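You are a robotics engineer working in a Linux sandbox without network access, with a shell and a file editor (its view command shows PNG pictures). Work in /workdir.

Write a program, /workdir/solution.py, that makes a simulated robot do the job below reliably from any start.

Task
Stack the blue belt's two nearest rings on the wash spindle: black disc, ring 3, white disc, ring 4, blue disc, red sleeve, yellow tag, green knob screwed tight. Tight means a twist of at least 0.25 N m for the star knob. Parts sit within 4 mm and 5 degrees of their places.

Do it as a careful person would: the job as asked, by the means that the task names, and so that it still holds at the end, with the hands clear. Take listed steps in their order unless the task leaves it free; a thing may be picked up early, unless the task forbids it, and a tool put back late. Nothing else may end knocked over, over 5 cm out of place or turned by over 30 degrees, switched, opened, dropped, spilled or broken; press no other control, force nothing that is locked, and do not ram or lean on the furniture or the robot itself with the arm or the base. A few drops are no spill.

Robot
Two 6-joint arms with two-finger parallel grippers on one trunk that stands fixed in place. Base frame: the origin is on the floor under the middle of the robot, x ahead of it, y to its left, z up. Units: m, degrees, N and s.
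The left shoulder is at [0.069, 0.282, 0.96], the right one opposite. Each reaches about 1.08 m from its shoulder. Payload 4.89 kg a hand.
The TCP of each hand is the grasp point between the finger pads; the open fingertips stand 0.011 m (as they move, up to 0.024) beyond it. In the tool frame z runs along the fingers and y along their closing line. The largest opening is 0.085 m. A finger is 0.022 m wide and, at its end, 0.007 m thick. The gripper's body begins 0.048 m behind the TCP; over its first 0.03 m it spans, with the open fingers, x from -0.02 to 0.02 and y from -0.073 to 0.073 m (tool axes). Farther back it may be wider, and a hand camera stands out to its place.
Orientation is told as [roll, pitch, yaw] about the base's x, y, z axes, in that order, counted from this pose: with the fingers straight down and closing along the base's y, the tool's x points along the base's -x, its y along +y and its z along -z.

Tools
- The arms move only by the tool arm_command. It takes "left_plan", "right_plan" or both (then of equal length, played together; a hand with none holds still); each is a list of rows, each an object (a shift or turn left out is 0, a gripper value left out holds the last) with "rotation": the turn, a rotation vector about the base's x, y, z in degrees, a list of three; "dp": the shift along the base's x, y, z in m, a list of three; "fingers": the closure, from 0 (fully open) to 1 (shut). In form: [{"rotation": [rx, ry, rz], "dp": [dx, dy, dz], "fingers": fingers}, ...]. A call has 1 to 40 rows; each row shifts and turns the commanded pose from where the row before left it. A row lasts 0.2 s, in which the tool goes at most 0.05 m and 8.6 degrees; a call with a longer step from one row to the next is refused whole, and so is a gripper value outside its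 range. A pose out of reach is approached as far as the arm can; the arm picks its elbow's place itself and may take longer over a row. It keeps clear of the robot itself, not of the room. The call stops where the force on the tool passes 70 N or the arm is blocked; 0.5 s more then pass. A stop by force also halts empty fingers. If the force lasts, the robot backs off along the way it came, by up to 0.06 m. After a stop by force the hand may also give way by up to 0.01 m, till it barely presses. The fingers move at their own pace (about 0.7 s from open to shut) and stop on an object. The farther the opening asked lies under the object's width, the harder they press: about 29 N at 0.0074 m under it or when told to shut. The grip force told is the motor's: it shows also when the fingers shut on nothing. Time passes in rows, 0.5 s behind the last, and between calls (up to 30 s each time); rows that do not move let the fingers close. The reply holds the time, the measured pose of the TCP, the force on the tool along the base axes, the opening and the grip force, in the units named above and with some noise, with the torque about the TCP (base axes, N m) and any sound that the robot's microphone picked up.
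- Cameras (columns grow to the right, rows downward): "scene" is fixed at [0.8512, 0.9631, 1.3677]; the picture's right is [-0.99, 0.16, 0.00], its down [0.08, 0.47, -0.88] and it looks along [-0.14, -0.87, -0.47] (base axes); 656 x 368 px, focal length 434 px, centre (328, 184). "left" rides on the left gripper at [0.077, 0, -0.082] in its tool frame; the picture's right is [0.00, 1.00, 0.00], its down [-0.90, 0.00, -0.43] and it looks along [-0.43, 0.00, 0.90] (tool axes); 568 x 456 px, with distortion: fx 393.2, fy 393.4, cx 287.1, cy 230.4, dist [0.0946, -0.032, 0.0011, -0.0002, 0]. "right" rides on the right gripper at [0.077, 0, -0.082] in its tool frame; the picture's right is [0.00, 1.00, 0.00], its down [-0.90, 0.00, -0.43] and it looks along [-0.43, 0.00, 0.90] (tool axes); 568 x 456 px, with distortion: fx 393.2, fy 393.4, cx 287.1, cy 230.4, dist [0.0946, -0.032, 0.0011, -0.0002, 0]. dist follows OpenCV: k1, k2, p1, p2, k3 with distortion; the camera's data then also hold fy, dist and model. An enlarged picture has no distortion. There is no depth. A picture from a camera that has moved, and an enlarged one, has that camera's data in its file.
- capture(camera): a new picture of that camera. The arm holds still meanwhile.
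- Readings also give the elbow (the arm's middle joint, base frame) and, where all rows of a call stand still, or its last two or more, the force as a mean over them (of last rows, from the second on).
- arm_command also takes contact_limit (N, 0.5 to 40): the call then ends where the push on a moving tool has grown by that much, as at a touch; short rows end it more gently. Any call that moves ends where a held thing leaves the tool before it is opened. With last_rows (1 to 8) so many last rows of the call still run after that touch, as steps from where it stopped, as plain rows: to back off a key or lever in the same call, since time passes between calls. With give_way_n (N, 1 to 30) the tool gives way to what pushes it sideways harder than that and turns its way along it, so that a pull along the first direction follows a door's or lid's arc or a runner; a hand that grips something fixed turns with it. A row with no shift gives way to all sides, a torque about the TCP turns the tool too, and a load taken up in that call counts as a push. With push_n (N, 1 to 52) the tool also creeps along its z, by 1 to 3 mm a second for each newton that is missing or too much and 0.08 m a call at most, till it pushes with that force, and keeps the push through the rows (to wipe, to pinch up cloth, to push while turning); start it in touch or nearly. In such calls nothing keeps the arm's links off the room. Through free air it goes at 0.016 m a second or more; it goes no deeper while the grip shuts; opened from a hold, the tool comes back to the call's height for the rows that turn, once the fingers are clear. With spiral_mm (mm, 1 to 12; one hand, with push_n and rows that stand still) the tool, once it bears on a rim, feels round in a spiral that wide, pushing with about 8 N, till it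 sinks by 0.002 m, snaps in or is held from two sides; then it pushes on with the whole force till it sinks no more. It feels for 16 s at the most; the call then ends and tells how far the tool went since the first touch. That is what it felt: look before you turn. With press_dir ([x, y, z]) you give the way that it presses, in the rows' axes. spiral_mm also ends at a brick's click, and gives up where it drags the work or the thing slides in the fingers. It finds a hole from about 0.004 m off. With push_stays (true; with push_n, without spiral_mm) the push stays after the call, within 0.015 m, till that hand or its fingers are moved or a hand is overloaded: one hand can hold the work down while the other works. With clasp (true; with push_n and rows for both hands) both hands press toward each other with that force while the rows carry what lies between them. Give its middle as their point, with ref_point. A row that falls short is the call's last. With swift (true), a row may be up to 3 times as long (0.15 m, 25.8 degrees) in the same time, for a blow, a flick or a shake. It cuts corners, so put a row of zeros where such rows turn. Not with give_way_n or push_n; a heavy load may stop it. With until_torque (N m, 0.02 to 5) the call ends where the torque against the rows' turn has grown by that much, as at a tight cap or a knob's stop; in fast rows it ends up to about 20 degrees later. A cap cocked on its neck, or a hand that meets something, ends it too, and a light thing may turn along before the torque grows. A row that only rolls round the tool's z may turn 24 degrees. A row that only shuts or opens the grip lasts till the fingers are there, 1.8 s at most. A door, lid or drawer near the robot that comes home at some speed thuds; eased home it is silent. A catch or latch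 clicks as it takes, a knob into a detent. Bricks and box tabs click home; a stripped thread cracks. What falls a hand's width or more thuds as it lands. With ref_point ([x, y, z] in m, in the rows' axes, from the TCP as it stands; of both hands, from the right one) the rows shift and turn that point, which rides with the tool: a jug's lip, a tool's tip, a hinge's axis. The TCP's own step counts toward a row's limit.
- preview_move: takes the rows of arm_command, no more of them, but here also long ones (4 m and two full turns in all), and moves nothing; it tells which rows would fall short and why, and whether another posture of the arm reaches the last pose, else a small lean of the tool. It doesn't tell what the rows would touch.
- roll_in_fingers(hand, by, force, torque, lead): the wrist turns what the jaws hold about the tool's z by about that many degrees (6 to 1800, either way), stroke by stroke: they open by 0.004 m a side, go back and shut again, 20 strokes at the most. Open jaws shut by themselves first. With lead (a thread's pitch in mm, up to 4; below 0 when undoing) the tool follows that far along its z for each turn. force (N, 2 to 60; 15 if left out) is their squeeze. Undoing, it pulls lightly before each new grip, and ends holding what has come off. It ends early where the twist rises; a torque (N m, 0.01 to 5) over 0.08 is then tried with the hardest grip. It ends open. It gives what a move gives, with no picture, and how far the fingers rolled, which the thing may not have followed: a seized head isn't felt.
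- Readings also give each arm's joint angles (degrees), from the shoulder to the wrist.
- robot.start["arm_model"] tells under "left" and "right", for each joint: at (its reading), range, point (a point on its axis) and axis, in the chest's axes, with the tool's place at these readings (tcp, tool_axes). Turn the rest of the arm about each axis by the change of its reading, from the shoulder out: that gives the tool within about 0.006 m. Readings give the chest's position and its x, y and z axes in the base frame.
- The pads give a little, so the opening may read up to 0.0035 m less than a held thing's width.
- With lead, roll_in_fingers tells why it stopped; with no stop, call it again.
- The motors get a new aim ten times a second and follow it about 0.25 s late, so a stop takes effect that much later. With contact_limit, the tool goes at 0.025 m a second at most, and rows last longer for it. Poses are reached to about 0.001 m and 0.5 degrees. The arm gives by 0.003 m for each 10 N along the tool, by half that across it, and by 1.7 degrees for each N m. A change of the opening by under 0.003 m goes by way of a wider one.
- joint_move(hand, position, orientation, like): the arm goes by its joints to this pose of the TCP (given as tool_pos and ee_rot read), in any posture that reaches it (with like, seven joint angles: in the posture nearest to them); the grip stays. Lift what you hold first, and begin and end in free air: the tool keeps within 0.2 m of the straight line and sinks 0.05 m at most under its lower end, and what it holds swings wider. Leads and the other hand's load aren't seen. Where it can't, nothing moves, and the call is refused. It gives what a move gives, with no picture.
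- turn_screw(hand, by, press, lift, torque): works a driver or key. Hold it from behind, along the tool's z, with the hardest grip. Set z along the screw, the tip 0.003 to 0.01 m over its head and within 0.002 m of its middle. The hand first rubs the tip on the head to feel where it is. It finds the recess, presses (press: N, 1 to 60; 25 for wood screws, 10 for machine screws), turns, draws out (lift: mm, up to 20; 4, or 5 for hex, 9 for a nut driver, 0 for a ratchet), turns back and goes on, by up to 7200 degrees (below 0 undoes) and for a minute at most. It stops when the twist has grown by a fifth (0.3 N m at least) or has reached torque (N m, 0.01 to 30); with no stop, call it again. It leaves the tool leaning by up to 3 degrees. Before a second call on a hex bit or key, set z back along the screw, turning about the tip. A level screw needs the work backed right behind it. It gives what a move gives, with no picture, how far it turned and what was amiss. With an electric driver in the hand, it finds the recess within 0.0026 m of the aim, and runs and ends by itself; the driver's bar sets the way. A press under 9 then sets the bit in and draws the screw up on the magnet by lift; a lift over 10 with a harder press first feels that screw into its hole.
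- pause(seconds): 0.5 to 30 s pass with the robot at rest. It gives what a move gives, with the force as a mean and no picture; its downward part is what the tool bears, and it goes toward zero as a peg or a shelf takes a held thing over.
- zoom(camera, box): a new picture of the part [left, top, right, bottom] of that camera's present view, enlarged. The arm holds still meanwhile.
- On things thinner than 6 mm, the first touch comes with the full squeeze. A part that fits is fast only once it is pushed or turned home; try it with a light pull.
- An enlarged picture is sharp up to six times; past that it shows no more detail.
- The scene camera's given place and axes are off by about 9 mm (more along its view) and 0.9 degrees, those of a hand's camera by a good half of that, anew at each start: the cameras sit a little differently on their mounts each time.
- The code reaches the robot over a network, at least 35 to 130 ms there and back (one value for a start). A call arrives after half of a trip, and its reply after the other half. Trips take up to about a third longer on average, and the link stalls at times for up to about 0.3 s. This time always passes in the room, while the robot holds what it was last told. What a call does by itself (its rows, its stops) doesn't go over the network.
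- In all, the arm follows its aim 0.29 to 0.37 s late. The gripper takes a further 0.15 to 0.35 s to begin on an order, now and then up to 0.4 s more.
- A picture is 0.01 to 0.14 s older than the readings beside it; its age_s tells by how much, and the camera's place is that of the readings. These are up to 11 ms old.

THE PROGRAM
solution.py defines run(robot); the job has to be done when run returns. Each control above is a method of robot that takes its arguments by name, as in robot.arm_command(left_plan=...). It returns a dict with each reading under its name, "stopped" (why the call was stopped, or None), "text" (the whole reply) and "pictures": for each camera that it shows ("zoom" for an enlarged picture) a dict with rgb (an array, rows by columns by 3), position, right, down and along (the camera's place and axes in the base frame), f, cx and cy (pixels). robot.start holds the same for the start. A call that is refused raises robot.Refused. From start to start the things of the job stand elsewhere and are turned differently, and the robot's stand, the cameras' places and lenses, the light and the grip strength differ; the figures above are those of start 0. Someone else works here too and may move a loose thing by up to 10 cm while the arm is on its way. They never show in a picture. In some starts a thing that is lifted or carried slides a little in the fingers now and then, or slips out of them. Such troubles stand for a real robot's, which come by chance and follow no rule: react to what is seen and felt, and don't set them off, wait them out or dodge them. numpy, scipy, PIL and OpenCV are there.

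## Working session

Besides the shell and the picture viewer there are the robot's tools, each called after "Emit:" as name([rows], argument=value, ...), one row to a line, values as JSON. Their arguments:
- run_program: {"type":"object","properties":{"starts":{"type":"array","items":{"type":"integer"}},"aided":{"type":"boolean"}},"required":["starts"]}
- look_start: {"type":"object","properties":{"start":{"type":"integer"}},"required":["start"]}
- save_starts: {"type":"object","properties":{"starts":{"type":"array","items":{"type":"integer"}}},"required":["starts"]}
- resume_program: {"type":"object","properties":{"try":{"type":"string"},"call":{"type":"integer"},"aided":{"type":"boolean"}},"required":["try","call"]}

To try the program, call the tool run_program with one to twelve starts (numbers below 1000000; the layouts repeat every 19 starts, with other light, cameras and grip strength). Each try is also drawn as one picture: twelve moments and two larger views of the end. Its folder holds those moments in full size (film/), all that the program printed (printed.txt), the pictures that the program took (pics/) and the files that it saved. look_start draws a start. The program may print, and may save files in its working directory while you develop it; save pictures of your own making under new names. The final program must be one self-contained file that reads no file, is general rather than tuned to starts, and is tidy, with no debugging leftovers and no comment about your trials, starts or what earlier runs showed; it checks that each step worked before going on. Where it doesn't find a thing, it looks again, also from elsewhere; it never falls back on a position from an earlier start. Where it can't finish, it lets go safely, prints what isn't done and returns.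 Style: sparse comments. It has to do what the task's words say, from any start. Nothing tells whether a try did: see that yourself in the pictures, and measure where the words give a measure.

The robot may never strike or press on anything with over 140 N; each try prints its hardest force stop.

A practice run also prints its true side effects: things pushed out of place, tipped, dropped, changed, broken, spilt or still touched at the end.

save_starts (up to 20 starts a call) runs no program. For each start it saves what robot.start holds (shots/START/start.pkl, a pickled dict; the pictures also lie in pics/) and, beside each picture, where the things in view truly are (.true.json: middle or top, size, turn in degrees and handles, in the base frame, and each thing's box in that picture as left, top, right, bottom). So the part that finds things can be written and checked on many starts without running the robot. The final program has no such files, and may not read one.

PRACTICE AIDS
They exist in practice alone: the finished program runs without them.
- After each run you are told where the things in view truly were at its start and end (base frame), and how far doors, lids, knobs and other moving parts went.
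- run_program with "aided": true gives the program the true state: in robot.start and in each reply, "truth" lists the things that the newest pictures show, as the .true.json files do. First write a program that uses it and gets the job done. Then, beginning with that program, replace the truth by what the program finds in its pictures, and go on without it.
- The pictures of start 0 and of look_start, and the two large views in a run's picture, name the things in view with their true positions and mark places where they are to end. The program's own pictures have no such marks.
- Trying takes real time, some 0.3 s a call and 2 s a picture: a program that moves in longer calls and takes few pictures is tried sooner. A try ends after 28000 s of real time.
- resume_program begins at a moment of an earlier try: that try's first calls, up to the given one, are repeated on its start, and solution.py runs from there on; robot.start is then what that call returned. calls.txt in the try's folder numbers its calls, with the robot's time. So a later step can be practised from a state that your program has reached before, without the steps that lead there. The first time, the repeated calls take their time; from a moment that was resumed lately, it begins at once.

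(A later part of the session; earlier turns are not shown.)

```bash
cd /workdir; cat src/a_shapes.py src/b_vision.py
```

```text
"""Stacks discs, rings, sleeve and tag on the wash spindle and screws the star knob tight."""
from contextlib import suppress
from functools import lru_cache
from itertools import combinations, product

import cv2
import numpy as np
from scipy.optimize import least_squares
from scipy.spatial.transform import Rotation

MM = 0.001
UP = np.array([0.0, 0.0, 1.0])
FINGERS_DOWN = np.diag([-1.0, 1.0, -1.0])
STILL = {"dp": [0, 0, 0]}
FULL_OPENING = 0.085
CAMERA_PLACE = np.array([0.077, 0.0, -0.082])
CAMERA_AXIS = np.array([-0.43, 0.0, 0.903])
USUAL_BENCH_HEIGHT = 0.8
BELT_HEIGHT = 80 * MM
SPINDLE_HEIGHT = 149 * MM
SHOULDER_HEIGHT = 128 * MM
PLATE = np.array([59.7, 44.7, 19.3]) * MM


class Retry(Exception):
    """A step failed in a way that another attempt may mend."""


class GiveUp(Exception):
    """The job cannot be finished."""


def unit(v):
    return v / np.linalg.norm(v, axis=-1, keepdims=True)


def turn(rotvec):
    return Rotation.from_rotvec(rotvec).as_matrix()


def rotvec(matrix):
    return Rotation.from_matrix(matrix).as_rotvec()


def spin(degrees):
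    c, s = np.cos(np.radians(degrees)), np.sin(np.radians(degrees))
    return np.array([[c, -s, 0], [s, c, 0], [0, 0, 1]])


def attitude(yaw, tilt):
    """Tool axes. A positive tilt raises the camera's side; the fingers then point to yaw + 180."""
    return spin(yaw) @ turn([0, np.radians(tilt), 0]) @ FINGERS_DOWN


def apart(a, b):
    return float(np.hypot(a[0] - b[0], a[1] - b[1]))


def slant(axis):
    return float(np.degrees(np.arccos(np.clip(axis[2], -1, 1))))


def circle(radius, z, count):
    a = np.linspace(0, 2 * np.pi, count, endpoint=False)
    return (np.c_[radius * np.cos(a), radius * np.sin(a), np.full(count, z)],
            np.c_[-np.sin(a), np.cos(a), np.zeros(count)])


def plate_outline(count):
    along = np.linspace(-0.95, 0.95, count)
    points, tangents = [], []
    for axis, side in product((0, 1), (-1, 1)):
        edge = np.tile([side, side, 1.0], (count, 1))
        edge[:, axis] = along
        points.append(edge * PLATE)
        tangents.append(np.tile(np.eye(3)[axis], (count, 1)))
    return np.vstack(points), np.vstack(tangents)


class Shape:
    """A turned part in mm: visible rims (r, z) and solid walls (r, z0, z1, bore)."""

    def __init__(self, rims, walls, colour=None, width=0, finger_height=0, tilts=None, plate=False):
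        self.rims, self.walls = np.array(rims) * MM, np.array(walls) * MM
        self.colour, self.tilts, self.plate = colour, tilts, plate
        self.width, self.finger_height = width * MM, finger_height * MM
        self.span = min(self.width + 16 * MM, FULL_OPENING)
        self.radius, self.height = self.walls[:, 0].max(), self.walls[:, 2].max()

    def hides(self, points, eye):
        ray = eye - points
        rise = np.where(abs(ray[:, 2]) < 1e-6, 1e-6, ray[:, 2])
        nearest = -(points * ray)[:, :2].sum(1) / ((ray[:, :2] ** 2).sum(1) + 1e-12)
        hidden = np.zeros(len(points), bool)
        for radius, low, high, bore in self.walls:
            ends = (np.array([[low + 0.4 * MM], [high - 0.4 * MM]]) - points[:, 2]) / rise
            t0, t1 = np.maximum(ends.min(0), 0), ends.max(0)
            r0, r1, least = (np.linalg.norm((points + ray * t[:, None])[:, :2], axis=1)
                             for t in (t0, t1, np.clip(nearest, t0, np.maximum(t0, t1))))
            hidden |= (t1 > t0) & (least < radius - 0.5 * MM) & (np.maximum(r0, r1) > bore + 0.5 * MM)
        return hidden

    def edges(self, eye):
        """Points and tangents of the edges seen from eye, in the part's own axes."""
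        curves = [circle(r, z, int(24 + r * 1400)) for r, z in self.rims]
        for radius, low, high, _ in self.walls:
            if high - low > 15 * MM and np.hypot(*eye[:2]) > 1.5 * radius:
                z = np.arange(low + 2 * MM, high - MM, 3 * MM)
                for side in (-1, 1):
                    a = np.arctan2(eye[1], eye[0]) + side * np.arccos(radius / np.hypot(*eye[:2]))
                    curves.append((np.outer(z, UP) + [radius * np.cos(a), radius * np.sin(a), 0],
                                   np.tile(UP, (len(z), 1))))
        if self.plate:
            curves.append(plate_outline(30))
        points, tangents = map(np.vstack, zip(*curves))
        seen = ~self.hides(points, eye)
        return points[seen], tangents[seen]

    def hull(self):
        return np.vstack([circle(r, z, 20)[0] for r, low, high, _ in self.walls for z in (low, high)])


# The hand's possible tilts and their merits. Low on the spindle only a tilted hand clears the shaft.
TILTED = {45: 0, 40: -0.3, 50: -0.3, 55: -0.6, 35: -0.7}
ANY_TILT = {45: 0, 0: -0.5}
RING = Shape([(40, 25.7), (38, 26), (40, 0.3)], [(40, 0, 26, 29)], "steel", 80, 7, TILTED)
SHAPES = {
    "black disc": Shape([(8.5, 18), (25.2, 18), (28, 15.2), (35, 6), (35, 0), (8.4, 0)],
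                        [(35, 0, 6, 8.4), (28, 6, 15, 8.4), (25, 15, 18, 8.4)], "black", 56, 7.3, TILTED),
    "ring 3": RING,
    "white disc": Shape([(10.5, 30), (8.4, 28), (25.2, 30), (28, 27.2), (35, 18), (35, 12), (8.4, 2)],
                        [(28, 0, 12, 8.4), (35, 12, 18, 8.4), (28, 18, 27, 8.4), (25, 27, 30, 10.5)],
                        "white", 56, 19.3, TILTED),
    "ring 4": RING,
    "blue disc": Shape([(8.5, 32), (19.3, 32), (35, 18), (35, 12), (8.5, 2)],
                       [(28, 0, 12, 8.4), (35, 12, 18, 8.4), (20, 18, 31.5, 8.4)], "blue", 40, 20, ANY_TILT),
    "red sleeve": Shape([(10, 20), (8.4, 18.5), (13.9, 20), (13.9, 0), (8.4, 1.5)],
                        [(14, 0, 20, 8.4)], "red", 28, 4, ANY_TILT),
    "yellow tag": Shape([(8.4, 10), (23.9, 10), (23.9, 0), (8.4, 0)], [(24, 0, 10, 8.4)], "yellow", 48, 1.8, ANY_TILT),
    "green knob": Shape([(5.3, 22), (17.4, 22), (19.8, 10)], [(20, 0, 10, 5), (17.4, 10, 22, 5)], "green", 39.5, 5, {0: 0}),
}
SEATS = dict(zip(SHAPES, np.array([20, 26, 40, 58, 72, 104, 124, 134]) * MM))
RINGS = ("ring 3", "ring 4")
KNOB = "green knob"
BENCH_PARTS = [name for name in SHAPES if name not in RINGS]


@lru_cache(None)
def spindle_shape(stacked=()):
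    rims = [(4, 149), (5, 147.6), (7.9, 127.5), (8, 20)]
    walls = [(7.9, 20, 127.5, 0), (4.9, 127.5, 148, 0)]
    for name in stacked:
        seat = SEATS[name] / MM
        rims += [(r, z + seat) for r, z in SHAPES[name].rims / MM if r > 12]
        walls += [(r, low + seat, high + seat, bore) for r, low, high, bore in SHAPES[name].walls / MM]
    return Shape(rims, walls, plate=True)


def fingertip(opening):
    """How far the fingertips stand beyond the TCP; the linkage carries them forward as they shut."""
    return 0.011 + 0.93 * (np.sqrt(0.057 ** 2 - (opening / 2 - 0.0047) ** 2) - 0.0427)


def finger_boxes(opening):
    y, z = opening / 2, fingertip(opening)
    boxes = [((-0.011, y, z - 0.038), (0.011, y + 0.0075, z)),
             ((-0.011, y + 0.007, z - 0.04), (0.011, y + 0.015, z - 0.007)),
             ((-0.016, y + 0.001, z - 0.058), (0.016, y + 0.031, z - 0.038))]
    return [np.array(box) * [1, side, 1] for box in boxes for side in (-1, 1)]


@lru_cache(None)
def hand_balls(opening_mm):
    """The hand as balls (x, y, z, radius) in tool axes; the fingers' have no radius."""
    balls = []
    for low, high in finger_boxes(opening_mm * MM):
        balls += [(*p, 0) for p in product(*(np.linspace(a, b, int(abs(b - a) / 0.011) + 2) for a, b in zip(low, high)))]
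    balls += [(0, y, z, 0.018) for y in np.linspace(-0.056, 0.056, 9) for z in (-0.064, -0.085)]
    balls += [(-0.042, y, z, 0.015) for y in (-0.008, 0.008) for z in (-0.094, -0.112)]
    balls += [(0.082, 0, -0.1, 0.019), (0.055, 0, -0.116, 0.01), (0, 0, -0.125, 0.042), (0, 0, -0.16, 0.042)]
    balls += [(0, 0, z, 0.05) for z in (-0.2, -0.242, -0.27)]
    return np.array(balls)
class View:
    """A hand camera's picture; its pose follows the arm's present estimate of the camera's mount."""

    def __init__(self, picture, arm):
        self.arm, self.rgb = arm, picture["rgb"]
        self.tool_pos, self.tool_rot, self.opening = arm.pos, arm.rot, arm.opening
        self.given_pos = np.array(picture["position"], float)
        self.given_rot = turn(rotvec(np.column_stack([picture[k] for k in ("right", "down", "along")])))
        self.focal = np.array([picture["f"], picture.get("fy", picture["f"])])
        self.centre = np.array([picture["cx"], picture["cy"]])
        self.distortion = picture.get("dist", np.zeros(5))
        self.image = cv2.GaussianBlur(np.sqrt(self.rgb.astype(np.float32) / 255 + 0.01), (0, 0), 0.7)
        self.mask_fingers()

    def pose(self, mount=None):
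        mount = self.arm.mount if mount is None else mount
        return self.given_pos + self.given_rot @ mount[:3], self.given_rot @ turn(mount[3:])

    def project(self, points, mount=None):
        pos, rot = self.pose(mount)
        q = (points - pos) @ rot
        depth = np.maximum(q[..., 2], 0.005)
        x, y = np.clip(q[..., 0] / depth, -1.3, 1.3), np.clip(q[..., 1] / depth, -1.1, 1.1)
        k1, k2, p1, p2, k3 = self.distortion
        r2 = x * x + y * y
        k = 1 + r2 * (k1 + r2 * (k2 + r2 * k3))
        return np.stack([x * k + 2 * p1 * x * y + p2 * (r2 + 2 * x * x),
                         y * k + p1 * (r2 + 2 * y * y) + 2 * p2 * x * y], -1) * self.focal + self.centre

    def mask_fingers(self):
        self.free = np.zeros(self.rgb.shape[:2], np.uint8)
        self.free[3:-3, 3:-3] = 1
        for low, high in finger_boxes(self.opening):
            corners = np.array(list(product(*zip(low, high))))
            self.mask(self.tool_pos + corners @ self.tool_rot.T, 3 if self.arm.calibrated else 25)

    def mask(self, points, margin):
        outline = cv2.convexHull(self.project(points).round().astype(np.int32))
        cv2.fillConvexPoly(self.free, outline, 0)
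        cv2.polylines(self.free, [outline], True, 0, 2 * margin)

    def sample(self, pixels, image=None):
        grid = pixels.astype(np.float32).reshape(len(pixels), -1, 2)
        values = cv2.remap(self.image if image is None else image, grid, None, cv2.INTER_LINEAR)
        return values.reshape(pixels.shape[:-1] + values.shape[2:])

    def sees(self, points):
        return self.sample(self.project(points), self.free) > 0

    def covers(self, shape, pos):
        return self.sees(pos + shape.hull()).mean()

    def pixel_size(self, point):
        pos, rot = self.pose()
        return max((point - pos) @ rot[:, 2], 0.05) / self.focal[0]

    def colour(self, points):
        points = points[self.sees(points)]
        if len(points) < 6:
            return None
        return np.median(self.sample(self.project(points), self.rgb), axis=0) + 4.0

    def flatten(self, centre, half, step):
        """The level square round centre as if seen from above: pixels to sample and their x, y."""
        offsets = np.arange(-round(half / step), round(half / step) + 1) * step
        x, y = np.meshgrid(centre[0] + offsets, centre[1] + offsets)
        return self.project(np.dstack([x, y, np.full_like(x, centre[2])])), x, y


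def edge_field(view, centre, half, step):
    """Edge strength on a level plane as cosine and sine of twice the edge's direction."""
    pixels, x, y = view.flatten(centre, half, step)
    blur = 0.5 * step / view.pixel_size(centre)
    image = cv2.GaussianBlur(view.image, (0, 0), blur) if blur > 0.7 else view.image
    flat = view.sample(pixels, image)
    gx, gy = cv2.Sobel(flat, -1, 1, 0, scale=0.125), cv2.Sobel(flat, -1, 0, 1, scale=0.125)
    power = (gx * gx + gy * gy).sum(2) + 1e-10
    weight = view.sample(pixels, view.free) / (np.sqrt(power) * (np.sqrt(power) + 0.02))
    return ((gx * gx - gy * gy).sum(2) * weight, (2 * gx * gy).sum(2) * weight), x, y


def correlate(field, points, tangents, step):
    reach = int(abs(points[:, :2]).max() / step) + 3
    cells = (points[:, :2] / step).round().astype(int) + reach
    total = 0
    for part, weight in zip(field, (tangents[:, 1] ** 2 - tangents[:, 0] ** 2, -2 * tangents[:, 0] * tangents[:, 1])):
        kernel = np.zeros((2 * reach + 1,) * 2, np.float32)
        np.add.at(kernel, (cells[:, 1], cells[:, 0]), weight / len(points))
        total = total + cv2.filter2D(part, -1, kernel, borderType=cv2.BORDER_CONSTANT)
    return total


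def scan(view, shape, centre, reach, count=1, yaws=range(0, 180, 4)):
    """The best places (score, position, axes) for an upright shape within reach of centre."""
    step = 1.4 * MM if reach > 0.05 else max(0.6 * MM, view.pixel_size(centre))
    if shape.plate:
        field, x, y = edge_field(view, centre + UP * PLATE[2], reach + 0.08, step)
        points, tangents = plate_outline(100)
        score, yaw = np.full(x.shape, -1.0), np.zeros(x.shape)
        for angle in yaws:
            trial = correlate(field, points @ spin(angle).T, tangents @ spin(angle).T, step)
            yaw[trial > score] = angle
            score = np.maximum(score, trial)
    else:
        rims = [(r, z) for r, z in shape.rims if z > 3 * MM]
        score = 0
        for r, z in rims:
            field, x, y = edge_field(view, centre + UP * z, reach + shape.radius + 3 * MM, step)
            score = score + correlate(field, *circle(r, 0, 240), step) / len(rims)
        yaw = np.zeros(x.shape)
    score[np.maximum(abs(x - centre[0]), abs(y - centre[1])) > reach] = -1
    found = []
    for _ in range(count):
        best = np.unravel_index(score.argmax(), score.shape)
        found.append((score[best], np.array([x[best], y[best], centre[2]]), spin(yaw[best])))
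        score[np.hypot(x - x[best], y - y[best]) < 0.02] = -1
    return found


def trace(view, points, tangents, width):
    """For each model point the nearest strong edge across it: pixel, normal, offset and strength."""
    pixels = view.project(points)
    along = unit(view.project(points + 1e-4 * tangents) - pixels + 1e-9)
    normal = along[:, ::-1] * [1, -1]
    offsets = np.arange(-width - 1, width + 1.01, 0.5)
    line = pixels[:, None] + normal[:, None] * offsets[:, None]
    profile = sum(view.sample(line + along[:, None] * k) for k in (-1, 0, 1)) / 3
    slope = np.linalg.norm(profile[:, 2:] - profile[:, :-2], axis=2)
    before, here, after, offsets = slope[:, :-2], slope[:, 1:-1], slope[:, 2:], offsets[2:-2]
    peaks = here * ((here >= before) & (here >= after))
    i = np.argmax(peaks / (peaks + 0.03) * np.exp(-0.5 * (offsets / width) ** 2), axis=1)
    k = np.arange(len(i))
    bend = np.minimum(before[k, i] - 2 * here[k, i] + after[k, i], -1e-6)
    offset = offsets[i] + 0.25 * np.clip((before[k, i] - after[k, i]) / bend, -1, 1)
    return pixels, normal, offset, peaks[k, i]


class Sight:
    """A fitted pose; support is the share of the expected edges that the picture bears out."""

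    def __init__(self, pos, rot, support=0.0):
        self.pos, self.rot, self.support = pos, rot, support


def fit(view, shape, pos, rot, slack, basis=np.eye(3), widths=(3, 2, 2, 1.5, 1.5)):
    """Fits the shape's edges. slack: how far it may shift (mm) along and turn (degrees) about basis."""
    sigma = np.r_[np.array(slack[:3]) * MM, np.radians(slack[3:])] + 1e-7
    origin = pos + rot[:, 2] * (0 if shape.plate else shape.height / 2)
    delta = np.zeros(6)

    def posed(d):
        twist = turn(basis @ d[3:])
        return origin + basis @ d[:3] + twist @ (pos - origin), twist @ rot

    for width in widths:
        p, r = posed(delta)
        local, tangents = shape.edges((view.pose()[0] - p) @ r)
        seen = view.sees(p + local @ r.T)
        if seen.sum() < 30:
            return Sight(pos, rot)
        local, tangents = local[seen], tangents[seen]
        pixels, normal, offset, strength = trace(view, p + local @ r.T, tangents @ r.T, width)
        moved = [posed(delta + 1e-5 * e) for e in np.eye(6)]
        jacobian = np.column_stack([((view.project(q + local @ s.T) - pixels) * normal).sum(1) for q, s in moved]) / 1e-5
        change = np.zeros(6)
        for _ in range(4):
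            weight = strength / (strength + 0.02) / (1 + ((offset - jacobian @ change) / (0.3 * width)) ** 2) ** 2
            change = np.linalg.solve(jacobian.T * weight @ jacobian + np.diag(sigma ** -2),
                                     jacobian.T @ (weight * offset) - delta / sigma ** 2)
        delta += change
    tolerance = max(0.7, 0.35 * MM / view.pixel_size(pos))
    borne = (abs(offset - jacobian @ change) < tolerance) & (strength > 0.012)
    overexposed = ~borne & (view.sample(pixels, view.rgb).min(1) > 245)
    return Sight(*posed(delta), borne.sum() / max(len(borne) - overexposed.sum(), 0.5 * len(seen)))


def colour_name(rgb):
    hue, saturation, _ = cv2.cvtColor(np.float32([[rgb / rgb.max()]]), cv2.COLOR_RGB2HSV)[0, 0]
    if saturation < 0.24:
        return "grey"
    return "red" if hue < 25 or hue > 320 else "yellow" if hue < 85 else "green" if hue < 175 else "blue"


def colour_matches(view, shape, sight):
    radius, _, top, bore = shape.walls[-1]
    face = view.colour(sight.pos + circle((radius + bore) / 2 + MM, top, 40)[0] @ sight.rot.T)
    around = view.colour(np.vstack([sight.pos + circle(shape.radius + d, 0, 40)[0] for d in (0.012, 0.022)]))
    if face is None or around is None:
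        return False
    if shape.colour in ("black", "white"):
        return colour_name(face / around) == "grey" and (face.sum() > around.sum()) == (shape.colour == "white")
    if shape.colour == "steel":
        return colour_name(face) in ("grey", "blue", "yellow") and face.min() > 0.55 * face.max()
    return colour_name(face / around if colour_name(around) == "grey" else face) == shape.colour


def find(view, shape, centre, reach, yaws=range(0, 180, 4)):
    """All upright things of this shape within reach of centre, the best first."""
    height = 0.3 if view.arm.calibrated else 10
    slack = (5, 5, height, 0, 0, 3 if shape.plate else 0)
    sights = []
    for score, pos, rot in scan(view, shape, centre, reach, 5 if reach > 0.05 else 1, yaws):
        if score > 0.1:
            sight = fit(view, shape, pos, rot, slack)
            if sight.support > 0.45 and (shape.plate or colour_matches(view, shape, sight)):
                sights.append(sight)
    return sorted(sights, key=lambda s: -s.support)


def find_again(view, shape, known):
    """The thing at or close to its known pose, or None."""
    starts = [(known.pos, known.rot), scan(view, shape, known.pos, 0.01, 1, yaws_near(known.rot, 6))[0][1:]]
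    slack = (5, 5, 0.3, 0, 0, 3 if shape.plate else 0)
    sight = max((fit(view, shape, *start, slack, widths=(5, 3, 2, 2, 1.5, 1.5)) for start in starts),
                key=lambda s: s.support)
    sight.pos = np.r_[sight.pos[:2], known.pos[2]]
    return sight if sight.support > 0.34 else None


def yaws_near(rot, spread):
    return np.degrees(np.arctan2(rot[1, 0], rot[0, 0])) + np.arange(-spread, spread + 1, 2)
```

```bash
cd /workdir; cat src/c_arm.py src/d_reading.py src/e_cell.py
```

```text
class Pose:
    def __init__(self, pos, yaw, tilt):
        self.pos, self.yaw, self.tilt = np.array(pos, float), yaw, tilt
        self.rot, self.level = attitude(yaw, tilt), spin(yaw)

    def moved(self, shift):
        return Pose(self.pos + shift, self.yaw, self.tilt)

    def backed(self, back, up):
        return self.moved(self.level @ [back, 0, up])

    def at_height(self, z):
        return self.moved(UP * (z - self.pos[2]))


def viewpoint(target, distance, yaw, tilt):
    """The tool pose from which the hand's camera looks at target."""
    return Pose(target - attitude(yaw, tilt) @ (CAMERA_PLACE + distance * CAMERA_AXIS), yaw, tilt)


def grasp_pose(shape, pos, yaw, tilt):
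    """The fingers' lowest edge lies on the part's axis, finger_height above its bottom."""
    edge = [-0.011 if tilt else 0, 0, fingertip(shape.width)]
    return Pose(pos + UP * shape.finger_height - attitude(yaw, tilt) @ edge, yaw, tilt)


class Arm:
    def __init__(self, robot, side):
        self.robot, self.side = robot, side
        model = robot.start["arm_model"][side]
        points, axes = np.array(model["point"]) + robot.start["chest position"], np.array(model["axis"])
        self.base = np.r_[points[0, :2], points[1, 2]]
        self.upper, self.fore = (np.linalg.norm(np.cross(points[b] - points[a], axes[1])) for a, b in ((1, 3), (3, 4)))
        self.link = abs((points[6] - points[5]) @ axes[5])
        self.tool = abs((np.array(model["tcp"]) - model["point"][5]) @ axes[6])
        self.offset = (points[5] - self.base) @ axes[1]
        self.rest = Pose([0.35, np.sign(self.base[1]) * 0.62, 1.2], 0, 0)
        self.mount, self.calibrated = np.zeros(6), False
        self.read(robot.start)

    def read(self, reply):
        self.pos, self.force = (np.array(reply[f"{self.side}_{key}"]) for key in ("tool_pos", "force"))
        self.rot = Rotation.from_euler("xyz", reply[f"{self.side}_ee_rot"], degrees=True).as_matrix() @ FINGERS_DOWN
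        self.opening = reply[f"{self.side}_opening"]
        yaw = np.degrees(np.arctan2(-self.rot[0, 1], self.rot[1, 1]))
        fingers = self.rot[:, 2] @ spin(yaw)
        self.pose = Pose(self.pos, yaw, np.degrees(np.arctan2(-fingers[0], -fingers[2])))
        return reply

    def heading(self, point):
        d = point - self.base
        return np.degrees(np.arctan2(d[1], d[0]) - np.arcsin(np.clip(self.offset / np.hypot(*d[:2]), -1, 1)))

    def posture(self, pose):
        """The last joint's angle, the reach to spare, the yaw without a wrap, and the forearm's and wrist's joints."""
        wrist = pose.pos - self.tool * pose.rot[:, 2]
        heading = self.heading(wrist)
        out, side = spin(heading).T[:2]
        link = -unit(np.cross(pose.rot[:, 2], side))
        roll = np.degrees(np.arctan2(np.cross(link, pose.rot[:, 0]) @ pose.rot[:, 2], link @ pose.rot[:, 0]))
        knuckle = wrist + self.link * link
        end = knuckle - self.offset * side
        span = np.linalg.norm(end - self.base)
        rise = np.arctan2(end[2] - self.base[2], (end - self.base) @ out) + np.arccos(
            np.clip((self.upper ** 2 + span ** 2 - self.fore ** 2) / (2 * self.upper * span), -1, 1))
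        elbow = self.base + self.upper * (np.cos(rise) * out + np.sin(rise) * UP)
        yaw = pose.yaw + 360 * round((heading - roll - pose.yaw) / 360)
        return roll, self.upper + self.fore - span, yaw, (elbow, end, knuckle, wrist)

    def reaches(self, pose):
        roll, spare, _, _ = self.posture(pose)
        return abs(roll) < 168 and 3 * MM < spare < 0.56 and pose.pos[0] > 0.3

    def within_reach(self, pose):
        for _ in range(80):
            if self.posture(pose)[1] > 2 * MM:
                break
            pose = pose.moved(unit((self.base - pose.pos) * [1, 1, 0]) * 8 * MM)
        return pose

    def balls(self, pose, opening):
        hand = hand_balls(round(opening / MM))
        joints = self.posture(pose)[3]
        links = np.vstack([np.linspace(a, b, n) for a, b, n in zip(joints, joints[1:], (10, 4, 4))])
        return np.vstack([np.c_[pose.pos + hand[:, :3] @ pose.rot.T, hand[:, 3]],
                          np.c_[links, np.full(len(links), 0.055)]])

    def path(self, start, goal):
        """Poses along the straight way, turning so that the last joint stays within its range."""
        first, last = self.posture(start)[2], self.posture(goal)[2]
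        count = int(max(np.linalg.norm(goal.pos - start.pos) / 0.04, np.hypot(last - first, goal.tilt - start.tilt) / 8))
        poses = []
        for t in np.arange(1, count + 1) / (count + 1):
            pose = self.within_reach(Pose(start.pos + t * (goal.pos - start.pos), first + t * (last - first),
                                          start.tilt + t * (goal.tilt - start.tilt)))
            for _ in range(20):
                roll, _, yaw, _ = self.posture(pose)
                if abs(roll) < 171 and abs(yaw - pose.yaw) < 1:
                    break
                pose = Pose(pose.pos, pose.yaw + 2 * np.sign(self.heading(pose.pos) - pose.yaw), pose.tilt)
            poses.append(pose)
        return poses + [goal]

    def play(self, rows, **options):
        """Runs the rows; returns why they were stopped, or None."""
        for i in range(0, len(rows), 40):
            reply = self.read(self.robot.arm_command(**{f"{self.side}_plan": rows[i:i + 40]}, **options))
            if reply["stopped"]:
                return reply["stopped"]
        return None

    def rows(self, goals, step):
        rows, pos, rot = [], self.pos, self.rot
        for start, goal in zip([self.pose, *goals], goals):
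            for pose in self.path(start, goal):
                shift, twist = pose.pos - pos, np.degrees(rotvec(pose.rot @ rot.T))
                count = int(max(np.linalg.norm(shift) / step, np.linalg.norm(twist) / 8.3)) + 1
                rows += [{"dp": (shift / count).tolist(), "rotation": (twist / count).tolist()}] * count
                pos, rot = pose.pos, pose.rot
        return rows

    def move(self, *goals, step=0.045, tolerance=8 * MM):
        stopped = self.play(self.rows(goals, step) + [STILL])
        if stopped or np.linalg.norm(self.pos - goals[-1].pos) > tolerance:
            raise Retry(stopped or f"the {self.side} hand did not arrive")

    def settle(self, goal, tolerance=0.6 * MM):
        for _ in range(4):
            error = (self.pos - goal.pos) * [1, 1, 0.7]
            if np.linalg.norm(error) < tolerance and np.linalg.norm(rotvec(self.rot @ goal.rot.T)) < 0.007:
                break
            self.move(goal, step=0.01)

    def feel(self, goal, step, force, **options):
        """Moves until it touches something; tells whether it did."""
        return bool(self.play(self.rows([goal], step), contact_limit=force, **options))

    def set_fingers(self, opening):
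        self.play([{"fingers": float(np.clip(1 - opening / FULL_OPENING, 0, 1))}])

    def holds(self, shape):
        return -4.5 * MM < self.opening - shape.width < 2.5 * MM

    def look(self):
        return View(self.robot.capture(camera=self.side)["pictures"][self.side], self)

    def look_closer(self, view, points):
        pixels = view.project(points)
        size = np.array(view.free.shape[::-1])
        low, high = np.clip(pixels.min(0) - 12, 0, size - 60), np.clip(pixels.max(0) + 12, 60, size)
        box = [*low.astype(int).tolist(), *np.maximum(high, low + 60).astype(int).tolist()]
        return View(self.robot.zoom(camera=self.side, box=box)["pictures"]["zoom"], self)
STROKES = {
    "ring 3": [[(-0.2, 0.1), (0.02, 0), (0.17, 0.17), (0.1, 0.3), (-0.07, 0.46), (0.1, 0.6), (0.21, 0.72),
                (0.13, 0.91), (0, 1), (-0.2, 0.91)]],
    "ring 4": [[(0.04, 0), (-0.23, 0.65), (0.23, 0.64)], [(0.11, 0.29), (0.09, 1)]],
}


def find_belt(view, height):
    """The middle of the blue belt's near end, with x along the belt."""
    pixels, x, y = view.flatten(np.r_[view.pose()[0][:2] + [0.2, 0], height], 0.4, 2 * MM)
    red, green, blue = view.sample(pixels, view.rgb).astype(float).transpose(2, 0, 1)
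    mask = (blue > 1.5 * red + 8) & (blue > 1.3 * green) & (view.sample(pixels, view.free) > 0)
    _, labels, stats, _ = cv2.connectedComponentsWithStats(
        cv2.morphologyEx(mask.astype(np.uint8), cv2.MORPH_CLOSE, np.ones((5, 5))))
    if len(stats) < 2:
        return None
    largest = labels == 1 + stats[1:, cv2.CC_STAT_AREA].argmax()
    corners = cv2.boxPoints(cv2.minAreaRect(np.float32(np.c_[x[largest], y[largest]] / MM))) * MM
    short, long = sorted((corners[1] - corners[0], corners[2] - corners[1]), key=np.linalg.norm)
    if not 0.1 < np.linalg.norm(short) < 0.145 or np.linalg.norm(long) < 0.22:
        return None
    long = long * np.sign(long @ corners.mean(0))
    end = np.r_[corners.mean(0) - long / 2, height]
    if not view.sees(end[None] - 0.02 * np.r_[unit(long), 0])[0]:
        return None
    return Sight(end, spin(np.degrees(np.arctan2(long[1], long[0]))))


def unroll_wall(view, pos, other):
    """The ink on the side of a ring that faces the camera, upright, at two pixels a millimetre."""
    eye = view.pose()[0]
    facing = np.arctan2(*(eye - pos)[1::-1])
    a, z = np.meshgrid(facing + np.arange(-100, 101) / 80, np.arange(49, 2, -1) * 0.5 * MM)
    points = pos + np.dstack([RING.radius * np.cos(a), RING.radius * np.sin(a), z])
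    grey = view.sample(view.project(points), view.rgb).astype(np.float32).mean(2) + 4
    ink = 1 - grey / cv2.morphologyEx(cv2.GaussianBlur(grey, (0, 0), 1), cv2.MORPH_CLOSE, np.ones((9, 9)))
    ink[~view.sees(points)] = 0
    ink[RING.hides(points.reshape(-1, 3) - other, eye - other).reshape(ink.shape)] = 0
    return cv2.GaussianBlur(np.clip(ink, 0, 0.5), (0, 0), 1.2)


def digit_score(ink, digit):
    """How well the strokes of the digit, in any likely size and slant, match the ink."""
    ink, best = cv2.copyMakeBorder(ink, 8, 8, 0, 0, cv2.BORDER_CONSTANT), 0.0
    for height, width, slope in product((30, 34, 38, 42), (0.85, 1, 1.2), (-0.15, 0, 0.15)):
        template = np.zeros((height + 10, 36), np.uint8)
        for x, y in (np.array(stroke).T for stroke in STROKES[digit]):
            line = np.c_[18 + height * (width * x + slope * (y - 0.5)), 5 + height * y]
            cv2.polylines(template, [np.int32(line * 8)], False, 255, 2, cv2.LINE_AA, 3)
        template = cv2.GaussianBlur(np.float32(template), (0, 0), 1.5)
        best = max(best, cv2.matchTemplate(ink, template, cv2.TM_CCOEFF_NORMED).max())
    return best


def calibrate(arm, sightings, places, bench, bench_doubt):
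    """Adjusts the camera's mount, the things' places and the bench's height to the sightings.

    A sighting is (view, name, height above the bench, pixel)."""
    names = sorted({name for _, name, _, _ in sightings})

    def misfit(x):
        spots = dict(zip(names, x[7:].reshape(-1, 2)))
        errors = [view.project(np.r_[spots[name], x[6] + height], x[:6]) - pixel for view, name, height, pixel in sightings]
        return np.r_[np.ravel(errors), x[:3] / 0.04, x[3:6] / 0.08, 0.4 * (x[6] - bench) / bench_doubt]

    x = np.r_[arm.mount, bench, np.ravel([places[name][:2] for name in names])]
    for scale in (4, 0.6):
        x = least_squares(misfit, x, loss="cauchy", f_scale=scale, x_scale=MM).x
    arm.mount = x[:6]
    return {name: np.r_[xy, x[6]] for name, xy in zip(names, x[7:].reshape(-1, 2))}, np.median(abs(misfit(x)))
# The fixed machinery, in mm from the middle of the blue belt's near end: x from, x to, y from, y to, height.
END_STOP = (-14, -2, -72, 73, 96)
SENSORS = [(20, 46, 72, 85, 103), (22, 46, -75, -69, 102)]
CONVEYORS = [(-14, 900, -74, 76, 80), (68, 900, 174, 282, 74), (77, 900, 167, 282, 98), (68, 900, -220, -80, 83)]
TRAY_AND_SCALE = (-18, 900, 312, 850, 36)
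BINS = (-30, 900, 830, 1200, 300)
MACHINERY = np.array([END_STOP, *SENSORS, *CONVEYORS, TRAY_AND_SCALE, BINS]) * MM


def distance_outside(*excess):
    """The distance to a box or post, from how far a point lies outside each of its bounds."""
    excess = np.array(excess)
    return np.linalg.norm(np.maximum(excess, 0), axis=0) + np.minimum(excess.max(0), 0)


class Cell:
    """What is known of the bench and of the things on it."""

    def __init__(self):
        self.bench = USUAL_BENCH_HEIGHT
        self.belt = self.spindle = None
        self.parts, self.stacked, self.spots = {}, (), []

    def seat(self, name):
        return self.spindle.pos + UP * SEATS[name]

    def machinery_gap(self, points, tops=MACHINERY[:, 4]):
        x, y = ((points - self.belt.pos) @ self.belt.rot).T[:2, :, None]
        x0, x1, y0, y1, _ = MACHINERY.T
        return distance_outside(np.maximum(x0 - x, x - x1), np.maximum(y0 - y, y - y1),
                                points[:, 2:] - self.bench - tops).min(1)

    def spindle_gap(self, points):
        x, y, z = ((points - self.spindle.pos) @ self.spindle.rot).T
        gaps = [distance_outside(abs(x) - PLATE[0], abs(y) - PLATE[1], z - PLATE[2])]
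        gaps += [distance_outside(np.hypot(x, y) - r, z - top) for r, _, top, _ in spindle_shape(self.stacked).walls]
        return np.min(gaps, axis=0)

    def parts_gap(self, points, without):
        gaps = [distance_outside(np.hypot(*(points - part.pos).T[:2]) - SHAPES[name].radius,
                                 points[:, 2] - part.pos[2] - SHAPES[name].height)
                for name, part in self.parts.items() if name != without]
        return np.min([np.ones(len(points)), *gaps], axis=0)

    def clearance(self, balls, name=None, at_work=None):
        """The least gap round the balls. Fingers at_work may come close to the bench, the belt or the spindle."""
        points, radius = balls[:, :3], balls[:, 3]
        exempt = (radius == 0) * float(at_work is not None)
        machinery = self.machinery_gap(points)
        if at_work == "belt":
            lowered = np.where(MACHINERY[:, 4] == BELT_HEIGHT, 0, MACHINERY[:, 4])
            machinery = np.where(exempt, self.machinery_gap(points, lowered), machinery)
        gaps = [points[:, 2] - self.bench + exempt, machinery, self.parts_gap(points, name),
                self.spindle_gap(points) + exempt * (at_work == "spindle")]
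        return (np.min(gaps, axis=0) - radius).min()

    def on_open_bench(self, pos):
        return self.machinery_gap(np.r_[pos[:2], self.bench][None])[0] > 0.005

    def on_belt(self, pos):
        along, across, _ = (pos - self.belt.pos) @ self.belt.rot
        return 0.02 < along < 0.55 and abs(across) < 0.06

    def front_margin(self, pos):
        """How far pos lies behind the foremost spot that is known to be on the bench."""
        return max((pos - spot) @ self.belt.rot[:, 0] for spot in self.spots)

    def free_spots(self, name):
        """Places between known spots of the bench, the roomiest first."""
        spots = np.array([a + t * (b - a) for a, b in combinations(self.spots, 2) for t in np.linspace(0, 1, 7)])
        room = np.min([self.machinery_gap(spots), self.spindle_gap(spots), self.parts_gap(spots, name)], axis=0)
        merit = np.minimum(room, 0.09) + np.minimum([self.front_margin(spot) for spot in spots], 0.06)
        return [spots[i] for i in np.argsort(-merit) if room[i] > SHAPES[name].radius + 0.015]


def staging_pose(seated, name):
    """Beside and above the spindle's tip, where the camera sees it past the part."""
    return seated.backed(0.04 + 0.07 * min(seated.tilt, 45) / 45, SPINDLE_HEIGHT - SEATS[name] + 0.02)


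def stances(cell, arm, name, pos, tilt, least_gap):
    """(merit, last joint's angle, yaw) of each way in which the arm can take or set the part at pos."""
    shape, found = SHAPES[name], []
    place = "spindle" if apart(pos, cell.spindle.pos) < MM else "belt" if cell.on_belt(pos) else "bench"
    for yaw in np.arange(-180, 180, 5 if least_gap > 0 else 2.5):
        pose = grasp_pose(shape, pos, yaw, tilt)
        rise = SPINDLE_HEIGHT - SEATS[name] + 0.015 if place == "spindle" else 0.05
        if not (arm.reaches(pose) and arm.reaches(pose.backed(0, rise))):
            continue
        gap = cell.clearance(arm.balls(pose, shape.span), name, place)
        roll, spare, _, _ = arm.posture(pose)
        merit = np.interp(gap / MM, (-5, 2, 6, 12, 20), (-2.5, 0.5, 1.1, 1.6, 2))
        merit += 0.5 * min(spare / 0.04, 1) - 0.02 * max(abs(roll) - 155, 0)
        staging = staging_pose(pose, name)
        if place == "spindle":
            merit += 8 * min(cell.front_margin(staging.pos) - 0.05, 0)
        if gap > least_gap and (place != "spindle" or arm.reaches(staging)):
            found.append((merit, roll, yaw))
    return found


class Plan:
    """How to carry a part: to the spindle, or first to a relay spot on the bench."""

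    def __init__(self, merit, arm, tilt, take_yaw, set_yaw, relay):
        self.merit, self.arm, self.tilt, self.relay = merit, arm, tilt, relay
        self.take_yaw, self.set_yaw = take_yaw, set_yaw


def plan_transfer(cell, arms, name):
    tilts = SHAPES[name].tilts

    def ways(pos):
        return {(arm, tilt): stances(cell, arm, name, pos, tilt, least_gap) for arm, tilt in product(arms, tilts)}

    def best(takes, sets, relay=None):
        plans = (Plan(tilts[tilt] + a[0] + b[0] - 0.004 * abs(a[1] - b[1]), arm, tilt, a[2], b[2], relay)
                 for arm, tilt in takes for a, b in product(takes[arm, tilt], sets[arm, tilt]))
        return max(plans, key=lambda plan: plan.merit, default=None)

    # The models of hand and machinery are generous, so a slight overlap is a last resort, guarded by touch.
    for least_gap in (2 * MM, -4 * MM):
        takes, sets = ways(cell.parts[name].pos), ways(cell.seat(name))
        if plan := best(takes, sets):
            return plan
        if any(takes.values()) and any(sets.values()):
            for spot in cell.free_spots(name)[:30]:
                between = ways(spot)
                if best(between, sets) and (plan := best(takes, between, spot)):
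                    return plan
    raise GiveUp(f"no hand can bring the {name} to the spindle")
```

```bash
cd /workdir; cat src/f_survey.py
```

```text
SPINDLE = "spindle"
# Rows of views over the bench, from the belt's near end: along it, across it, and the hand's yaw and tilt.
SWEEPS = [(-0.11, (0.62, 0.38, 0.14, -0.1), 0, 8), (-0.22, (-0.22, 0.02, 0.26, 0.5, 0.74), 0, 25),
          (-0.05, (0.55, 0.3, 0.05, -0.2), 45, 0), (-0.05, (-0.1, 0.15, 0.4, 0.65), -45, 0)]
BELT_VIEWS = [(0.8, -0.27), (0.92, -0.27), (0.7, -0.27), (0.8, -0.1), (0.8, -0.44), (0.8, 0.1)]
# Swing from the arm's heading, tilt, distance, and how far the aim lies back and aside.
CALIBRATION_VIEWS = [(-135, 50, 0.32, 0.03, 0.09), (-120, 45, 0.31, 0.03, -0.09), (-70, -15, 0.36, 0, 0),
                     (0, 25, 0.45, 0.04, 0.12), (0, 25, 0.3, 0.03, -0.08), (70, -15, 0.36, 0, 0),
                     (120, 45, 0.31, 0.03, 0.09), (135, 50, 0.32, 0.03, -0.09)]


class Scout:
    """Moves one arm at a time and keeps the cell's model up to date."""

    def __init__(self, robot):
        self.robot, self.cell = robot, Cell()
        self.arms = [Arm(robot, side) for side in ("left", "right")]

    @property
    def safe_height(self):
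        return self.cell.bench + SPINDLE_HEIGHT + 0.055

    def travel(self, arm, goal, tolerance=8 * MM):
        """Goes up, across above everything, and down, once the other arm has made room."""
        for other in self.arms:
            if other is not arm and apart(other.pos, other.rest.pos) > 0.03:
                self.fly(other, other.rest)
        self.fly(arm, goal, tolerance)

    def fly(self, arm, goal, tolerance=0.03):
        up, over = (arm.within_reach(pose.at_height(max(self.safe_height, pose.pos[2]))) for pose in (arm.pose, goal))
        arm.move(up, over, goal, tolerance=tolerance)

    def nearest_arm(self, point):
        return min(self.arms, key=lambda arm: apart(arm.base, point))

    def look_at(self, target, distance, yaw, tilt, arm=None):
        arm = arm or self.nearest_arm(target)
        self.travel(arm, arm.within_reach(viewpoint(target, distance, yaw, tilt)), tolerance=np.inf)
        return arm.look()

    def shape(self, name):
        return spindle_shape(self.cell.stacked) if name == SPINDLE else SHAPES[name]

    def survey(self):
        cell = self.cell
        for arm in self.arms:
            arm.set_fingers(FULL_OPENING)
        self.survey_belt()
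        found = self.survey_bench([SPINDLE, *BENCH_PARTS])
        for arm in self.arms:
            self.calibrate_camera(arm, found)
        cell.spindle = found.pop(SPINDLE)
        cell.parts = found
        cell.spots = [sight.pos for sight in (cell.spindle, *found.values())]
        self.survey_rings()

    def survey_belt(self):
        height = self.cell.bench + BELT_HEIGHT
        for x, y in BELT_VIEWS:
            self.cell.belt = find_belt(self.look_at(np.array([x, y, height]), 0.44, 0, -5), height)
            if self.cell.belt:
                return
        raise GiveUp("the blue belt was not found")

    def sweep(self, along, across, yaw, tilt):
        belt = self.cell.belt
        return [(np.r_[(belt.pos + belt.rot @ [along, y, 0])[:2], self.cell.bench], 0.47, yaw, tilt) for y in across]

    def survey_bench(self, names):
        """Sweeps the bench, and takes further looks at whatever was seen poorly or only in part."""
        found = {}
        for sweep in SWEEPS:
            for outlook in self.sweep(*sweep):
                self.note_sights(found, names, *outlook)
            for name, yaw in product(list(found), (0, 60, -60)):
                if found[name].support < 0.55:
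                    self.note_sights(found, [name], found[name].pos, 0.42, yaw, 0)
            found = {name: sight for name, sight in found.items() if sight.support > 0.42}
            if len(found) == len(names):
                return found
        raise GiveUp(f"not found on the bench: {', '.join(name for name in names if name not in found)}")

    def note_sights(self, found, names, target, *outlook):
        target = np.r_[target[:2], self.cell.bench]
        view = self.look_at(target, *outlook)
        for name in names:
            for sight in find(view, self.shape(name), target, 0.3):
                sight.support *= view.covers(self.shape(name), sight.pos)
                if self.cell.on_open_bench(sight.pos) and (name not in found or sight.support > found[name].support):
                    found[name] = sight

    def calibrate_camera(self, arm, found):
        """Looks at the same things from all round to learn how the camera sits on the hand."""
        for count in (2, 3, 4):
            nearest = sorted(found.values(), key=lambda sight: apart(sight.pos, arm.base))[:count]
            target = np.mean([sight.pos for sight in nearest], axis=0) + 0.02 * UP
            views = []
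            for swing, tilt, distance, back, aside in CALIBRATION_VIEWS:
                yaw = arm.heading(target) + swing
                views.append(self.look_at(target + spin(yaw) @ [back, aside, 0], distance, yaw, tilt, arm))
            for reach in (0.03, 0.006):
                sightings = [item for view in views for name in found for item in self.sightings(view, name, found, reach)]
                names = [name for _, name, _, _ in sightings]
                sightings = [item for item in sightings if names.count(item[1]) > 1]
                if len(sightings) < 10:
                    break
                doubt = MM if any(other.calibrated for other in self.arms if other is not arm) else 0.02
                places, error = calibrate(arm, sightings, {name: found[name].pos for name in found}, self.cell.bench, doubt)
                for name, pos in places.items():
                    found[name].pos, self.cell.bench = pos, pos[2]
                for sight in found.values():
                    sight.pos[2] = self.cell.bench
                arm.calibrated = error < 0.8
            if arm.calibrated:
                return
            found.update(self.survey_bench(list(found)))
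        raise GiveUp(f"the {arm.side} camera could not be calibrated")

    def sightings(self, view, name, found, reach):
        shape, known = self.shape(name), found[name]
        if view.covers(shape, known.pos) < 0.8:
            return []
        for sight in find(view, shape, known.pos, reach, yaws_near(known.rot, 4)):
            known.rot = sight.rot
            heights = (PLATE[2], SPINDLE_HEIGHT) if shape.plate else (shape.height,)
            return [(view, name, h, view.project(sight.pos + h * UP)) for h in heights]
        return []

    def survey_rings(self):
        cell = self.cell
        height = cell.bench + BELT_HEIGHT
        for along, yaw in ((0.12, 0), (0.2, 35), (0.2, -35), (0.3, 0)):
            target = np.r_[(cell.belt.pos + along * cell.belt.rot[:, 0])[:2], height]
            view = self.look_at(target, 0.4, yaw, 0)
            cell.belt = find_belt(view, height) or cell.belt
            rings = [ring for ring in find(view, RING, target, 0.3) if cell.on_belt(ring.pos)]
            rings = sorted(rings, key=lambda ring: ring.pos @ cell.belt.rot[:, 0])[:2]
            if len(rings) == 2 and apart(rings[0].pos, rings[1].pos) > 0.075:
                cell.parts.update(zip(RINGS, self.in_numbered_order(rings)))
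                return
        raise GiveUp("two rings were not found on the blue belt")

    def in_numbered_order(self, rings):
        """Reads the numbers on the rings' sides; one of them settles both."""
        for yaw, index in product((0, 55, -55, 100, -100), (0, 1)):
            ring, other = rings[index], rings[1 - index]
            view = self.look_at(ring.pos, 0.33, yaw, -12)
            view = view.arm.look_closer(view, ring.pos + RING.hull())
            sight = fit(view, RING, ring.pos, ring.rot, (3, 3, 0.5, 0, 0, 0), widths=(10, 6, 4, 3))
            scores = [digit_score(unroll_wall(view, sight.pos, other.pos), name) for name in RINGS]
            if max(scores) > 0.78 and max(scores) - min(scores) > 0.1:
                return (ring, other) if scores[0] > scores[1] else (other, ring)
        print("The rings' numbers could not be read; they are taken in their order on the belt.")
        return rings

    def refresh(self, view, target, wanted):
        """Notes the things that have moved. Tells whether the wanted one is seen and whether any has moved."""
        seen, moved = False, False
        for name, known in [(SPINDLE, self.cell.spindle), *self.cell.parts.items()]:
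            sight = self.search_view(view, name, known, target, np.inf if name == wanted else 0.13)
            if sight and np.linalg.norm(sight.pos - known.pos) > 5 * MM:
                if view.covers(self.shape(name), sight.pos) < 0.6:
                    continue
                known.pos, known.rot, moved = sight.pos, sight.rot, True
            seen |= bool(sight) and name == wanted
        return seen, moved

    def search_view(self, view, name, known, target, reach):
        """The best match for a thing round target and within reach of its known place, or None."""
        cell, shape = self.cell, self.shape(name)
        in_place = find_again(view, shape, known)
        if (in_place and in_place.support > 0.6) or apart(known.pos, target) > reach + 0.25:
            return in_place
        sights = [sight for sight in find(view, shape, np.r_[target[:2], cell.bench], 0.22)
                  if cell.on_open_bench(sight.pos)]
        if name in RINGS:
            sights += [sight for sight in find(view, shape, np.r_[target[:2], cell.belt.pos[2]], 0.22)
                       if cell.on_belt(sight.pos) and (sight.pos - known.pos) @ cell.belt.rot[:, 0] < 0.12]
        others = [part.pos for other, part in cell.parts.items() if other != name and SHAPES[other] is shape]
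        others += [] if name == SPINDLE else [cell.spindle.pos]
        sights = [sight for sight in sights
                  if apart(sight.pos, known.pos) < reach and all(apart(sight.pos, pos) > 0.04 for pos in others)]
        return max(filter(None, [in_place, *sights]), key=lambda sight: sight.support, default=None)

    def locate(self, name, near=None):
        """Looks for a thing round where it was last seen, then all over the bench."""
        cell = self.cell
        last = (cell.spindle if name == SPINDLE else cell.parts[name]).pos
        outlooks = [(spot, 0.4, self.nearest_arm(spot).heading(spot) + swing, 10) for swing in (0, 70, -70)
                    for spot in (near, last) if spot is not None]
        outlooks += [outlook for sweep in (*SWEEPS, (0.12, (0,), 0, 0)) for outlook in self.sweep(*sweep)]
        for target, *outlook in outlooks:
            if self.refresh(self.look_at(target, *outlook), target, name)[0]:
                return
        raise GiveUp(f"the {name} was not found again")
```

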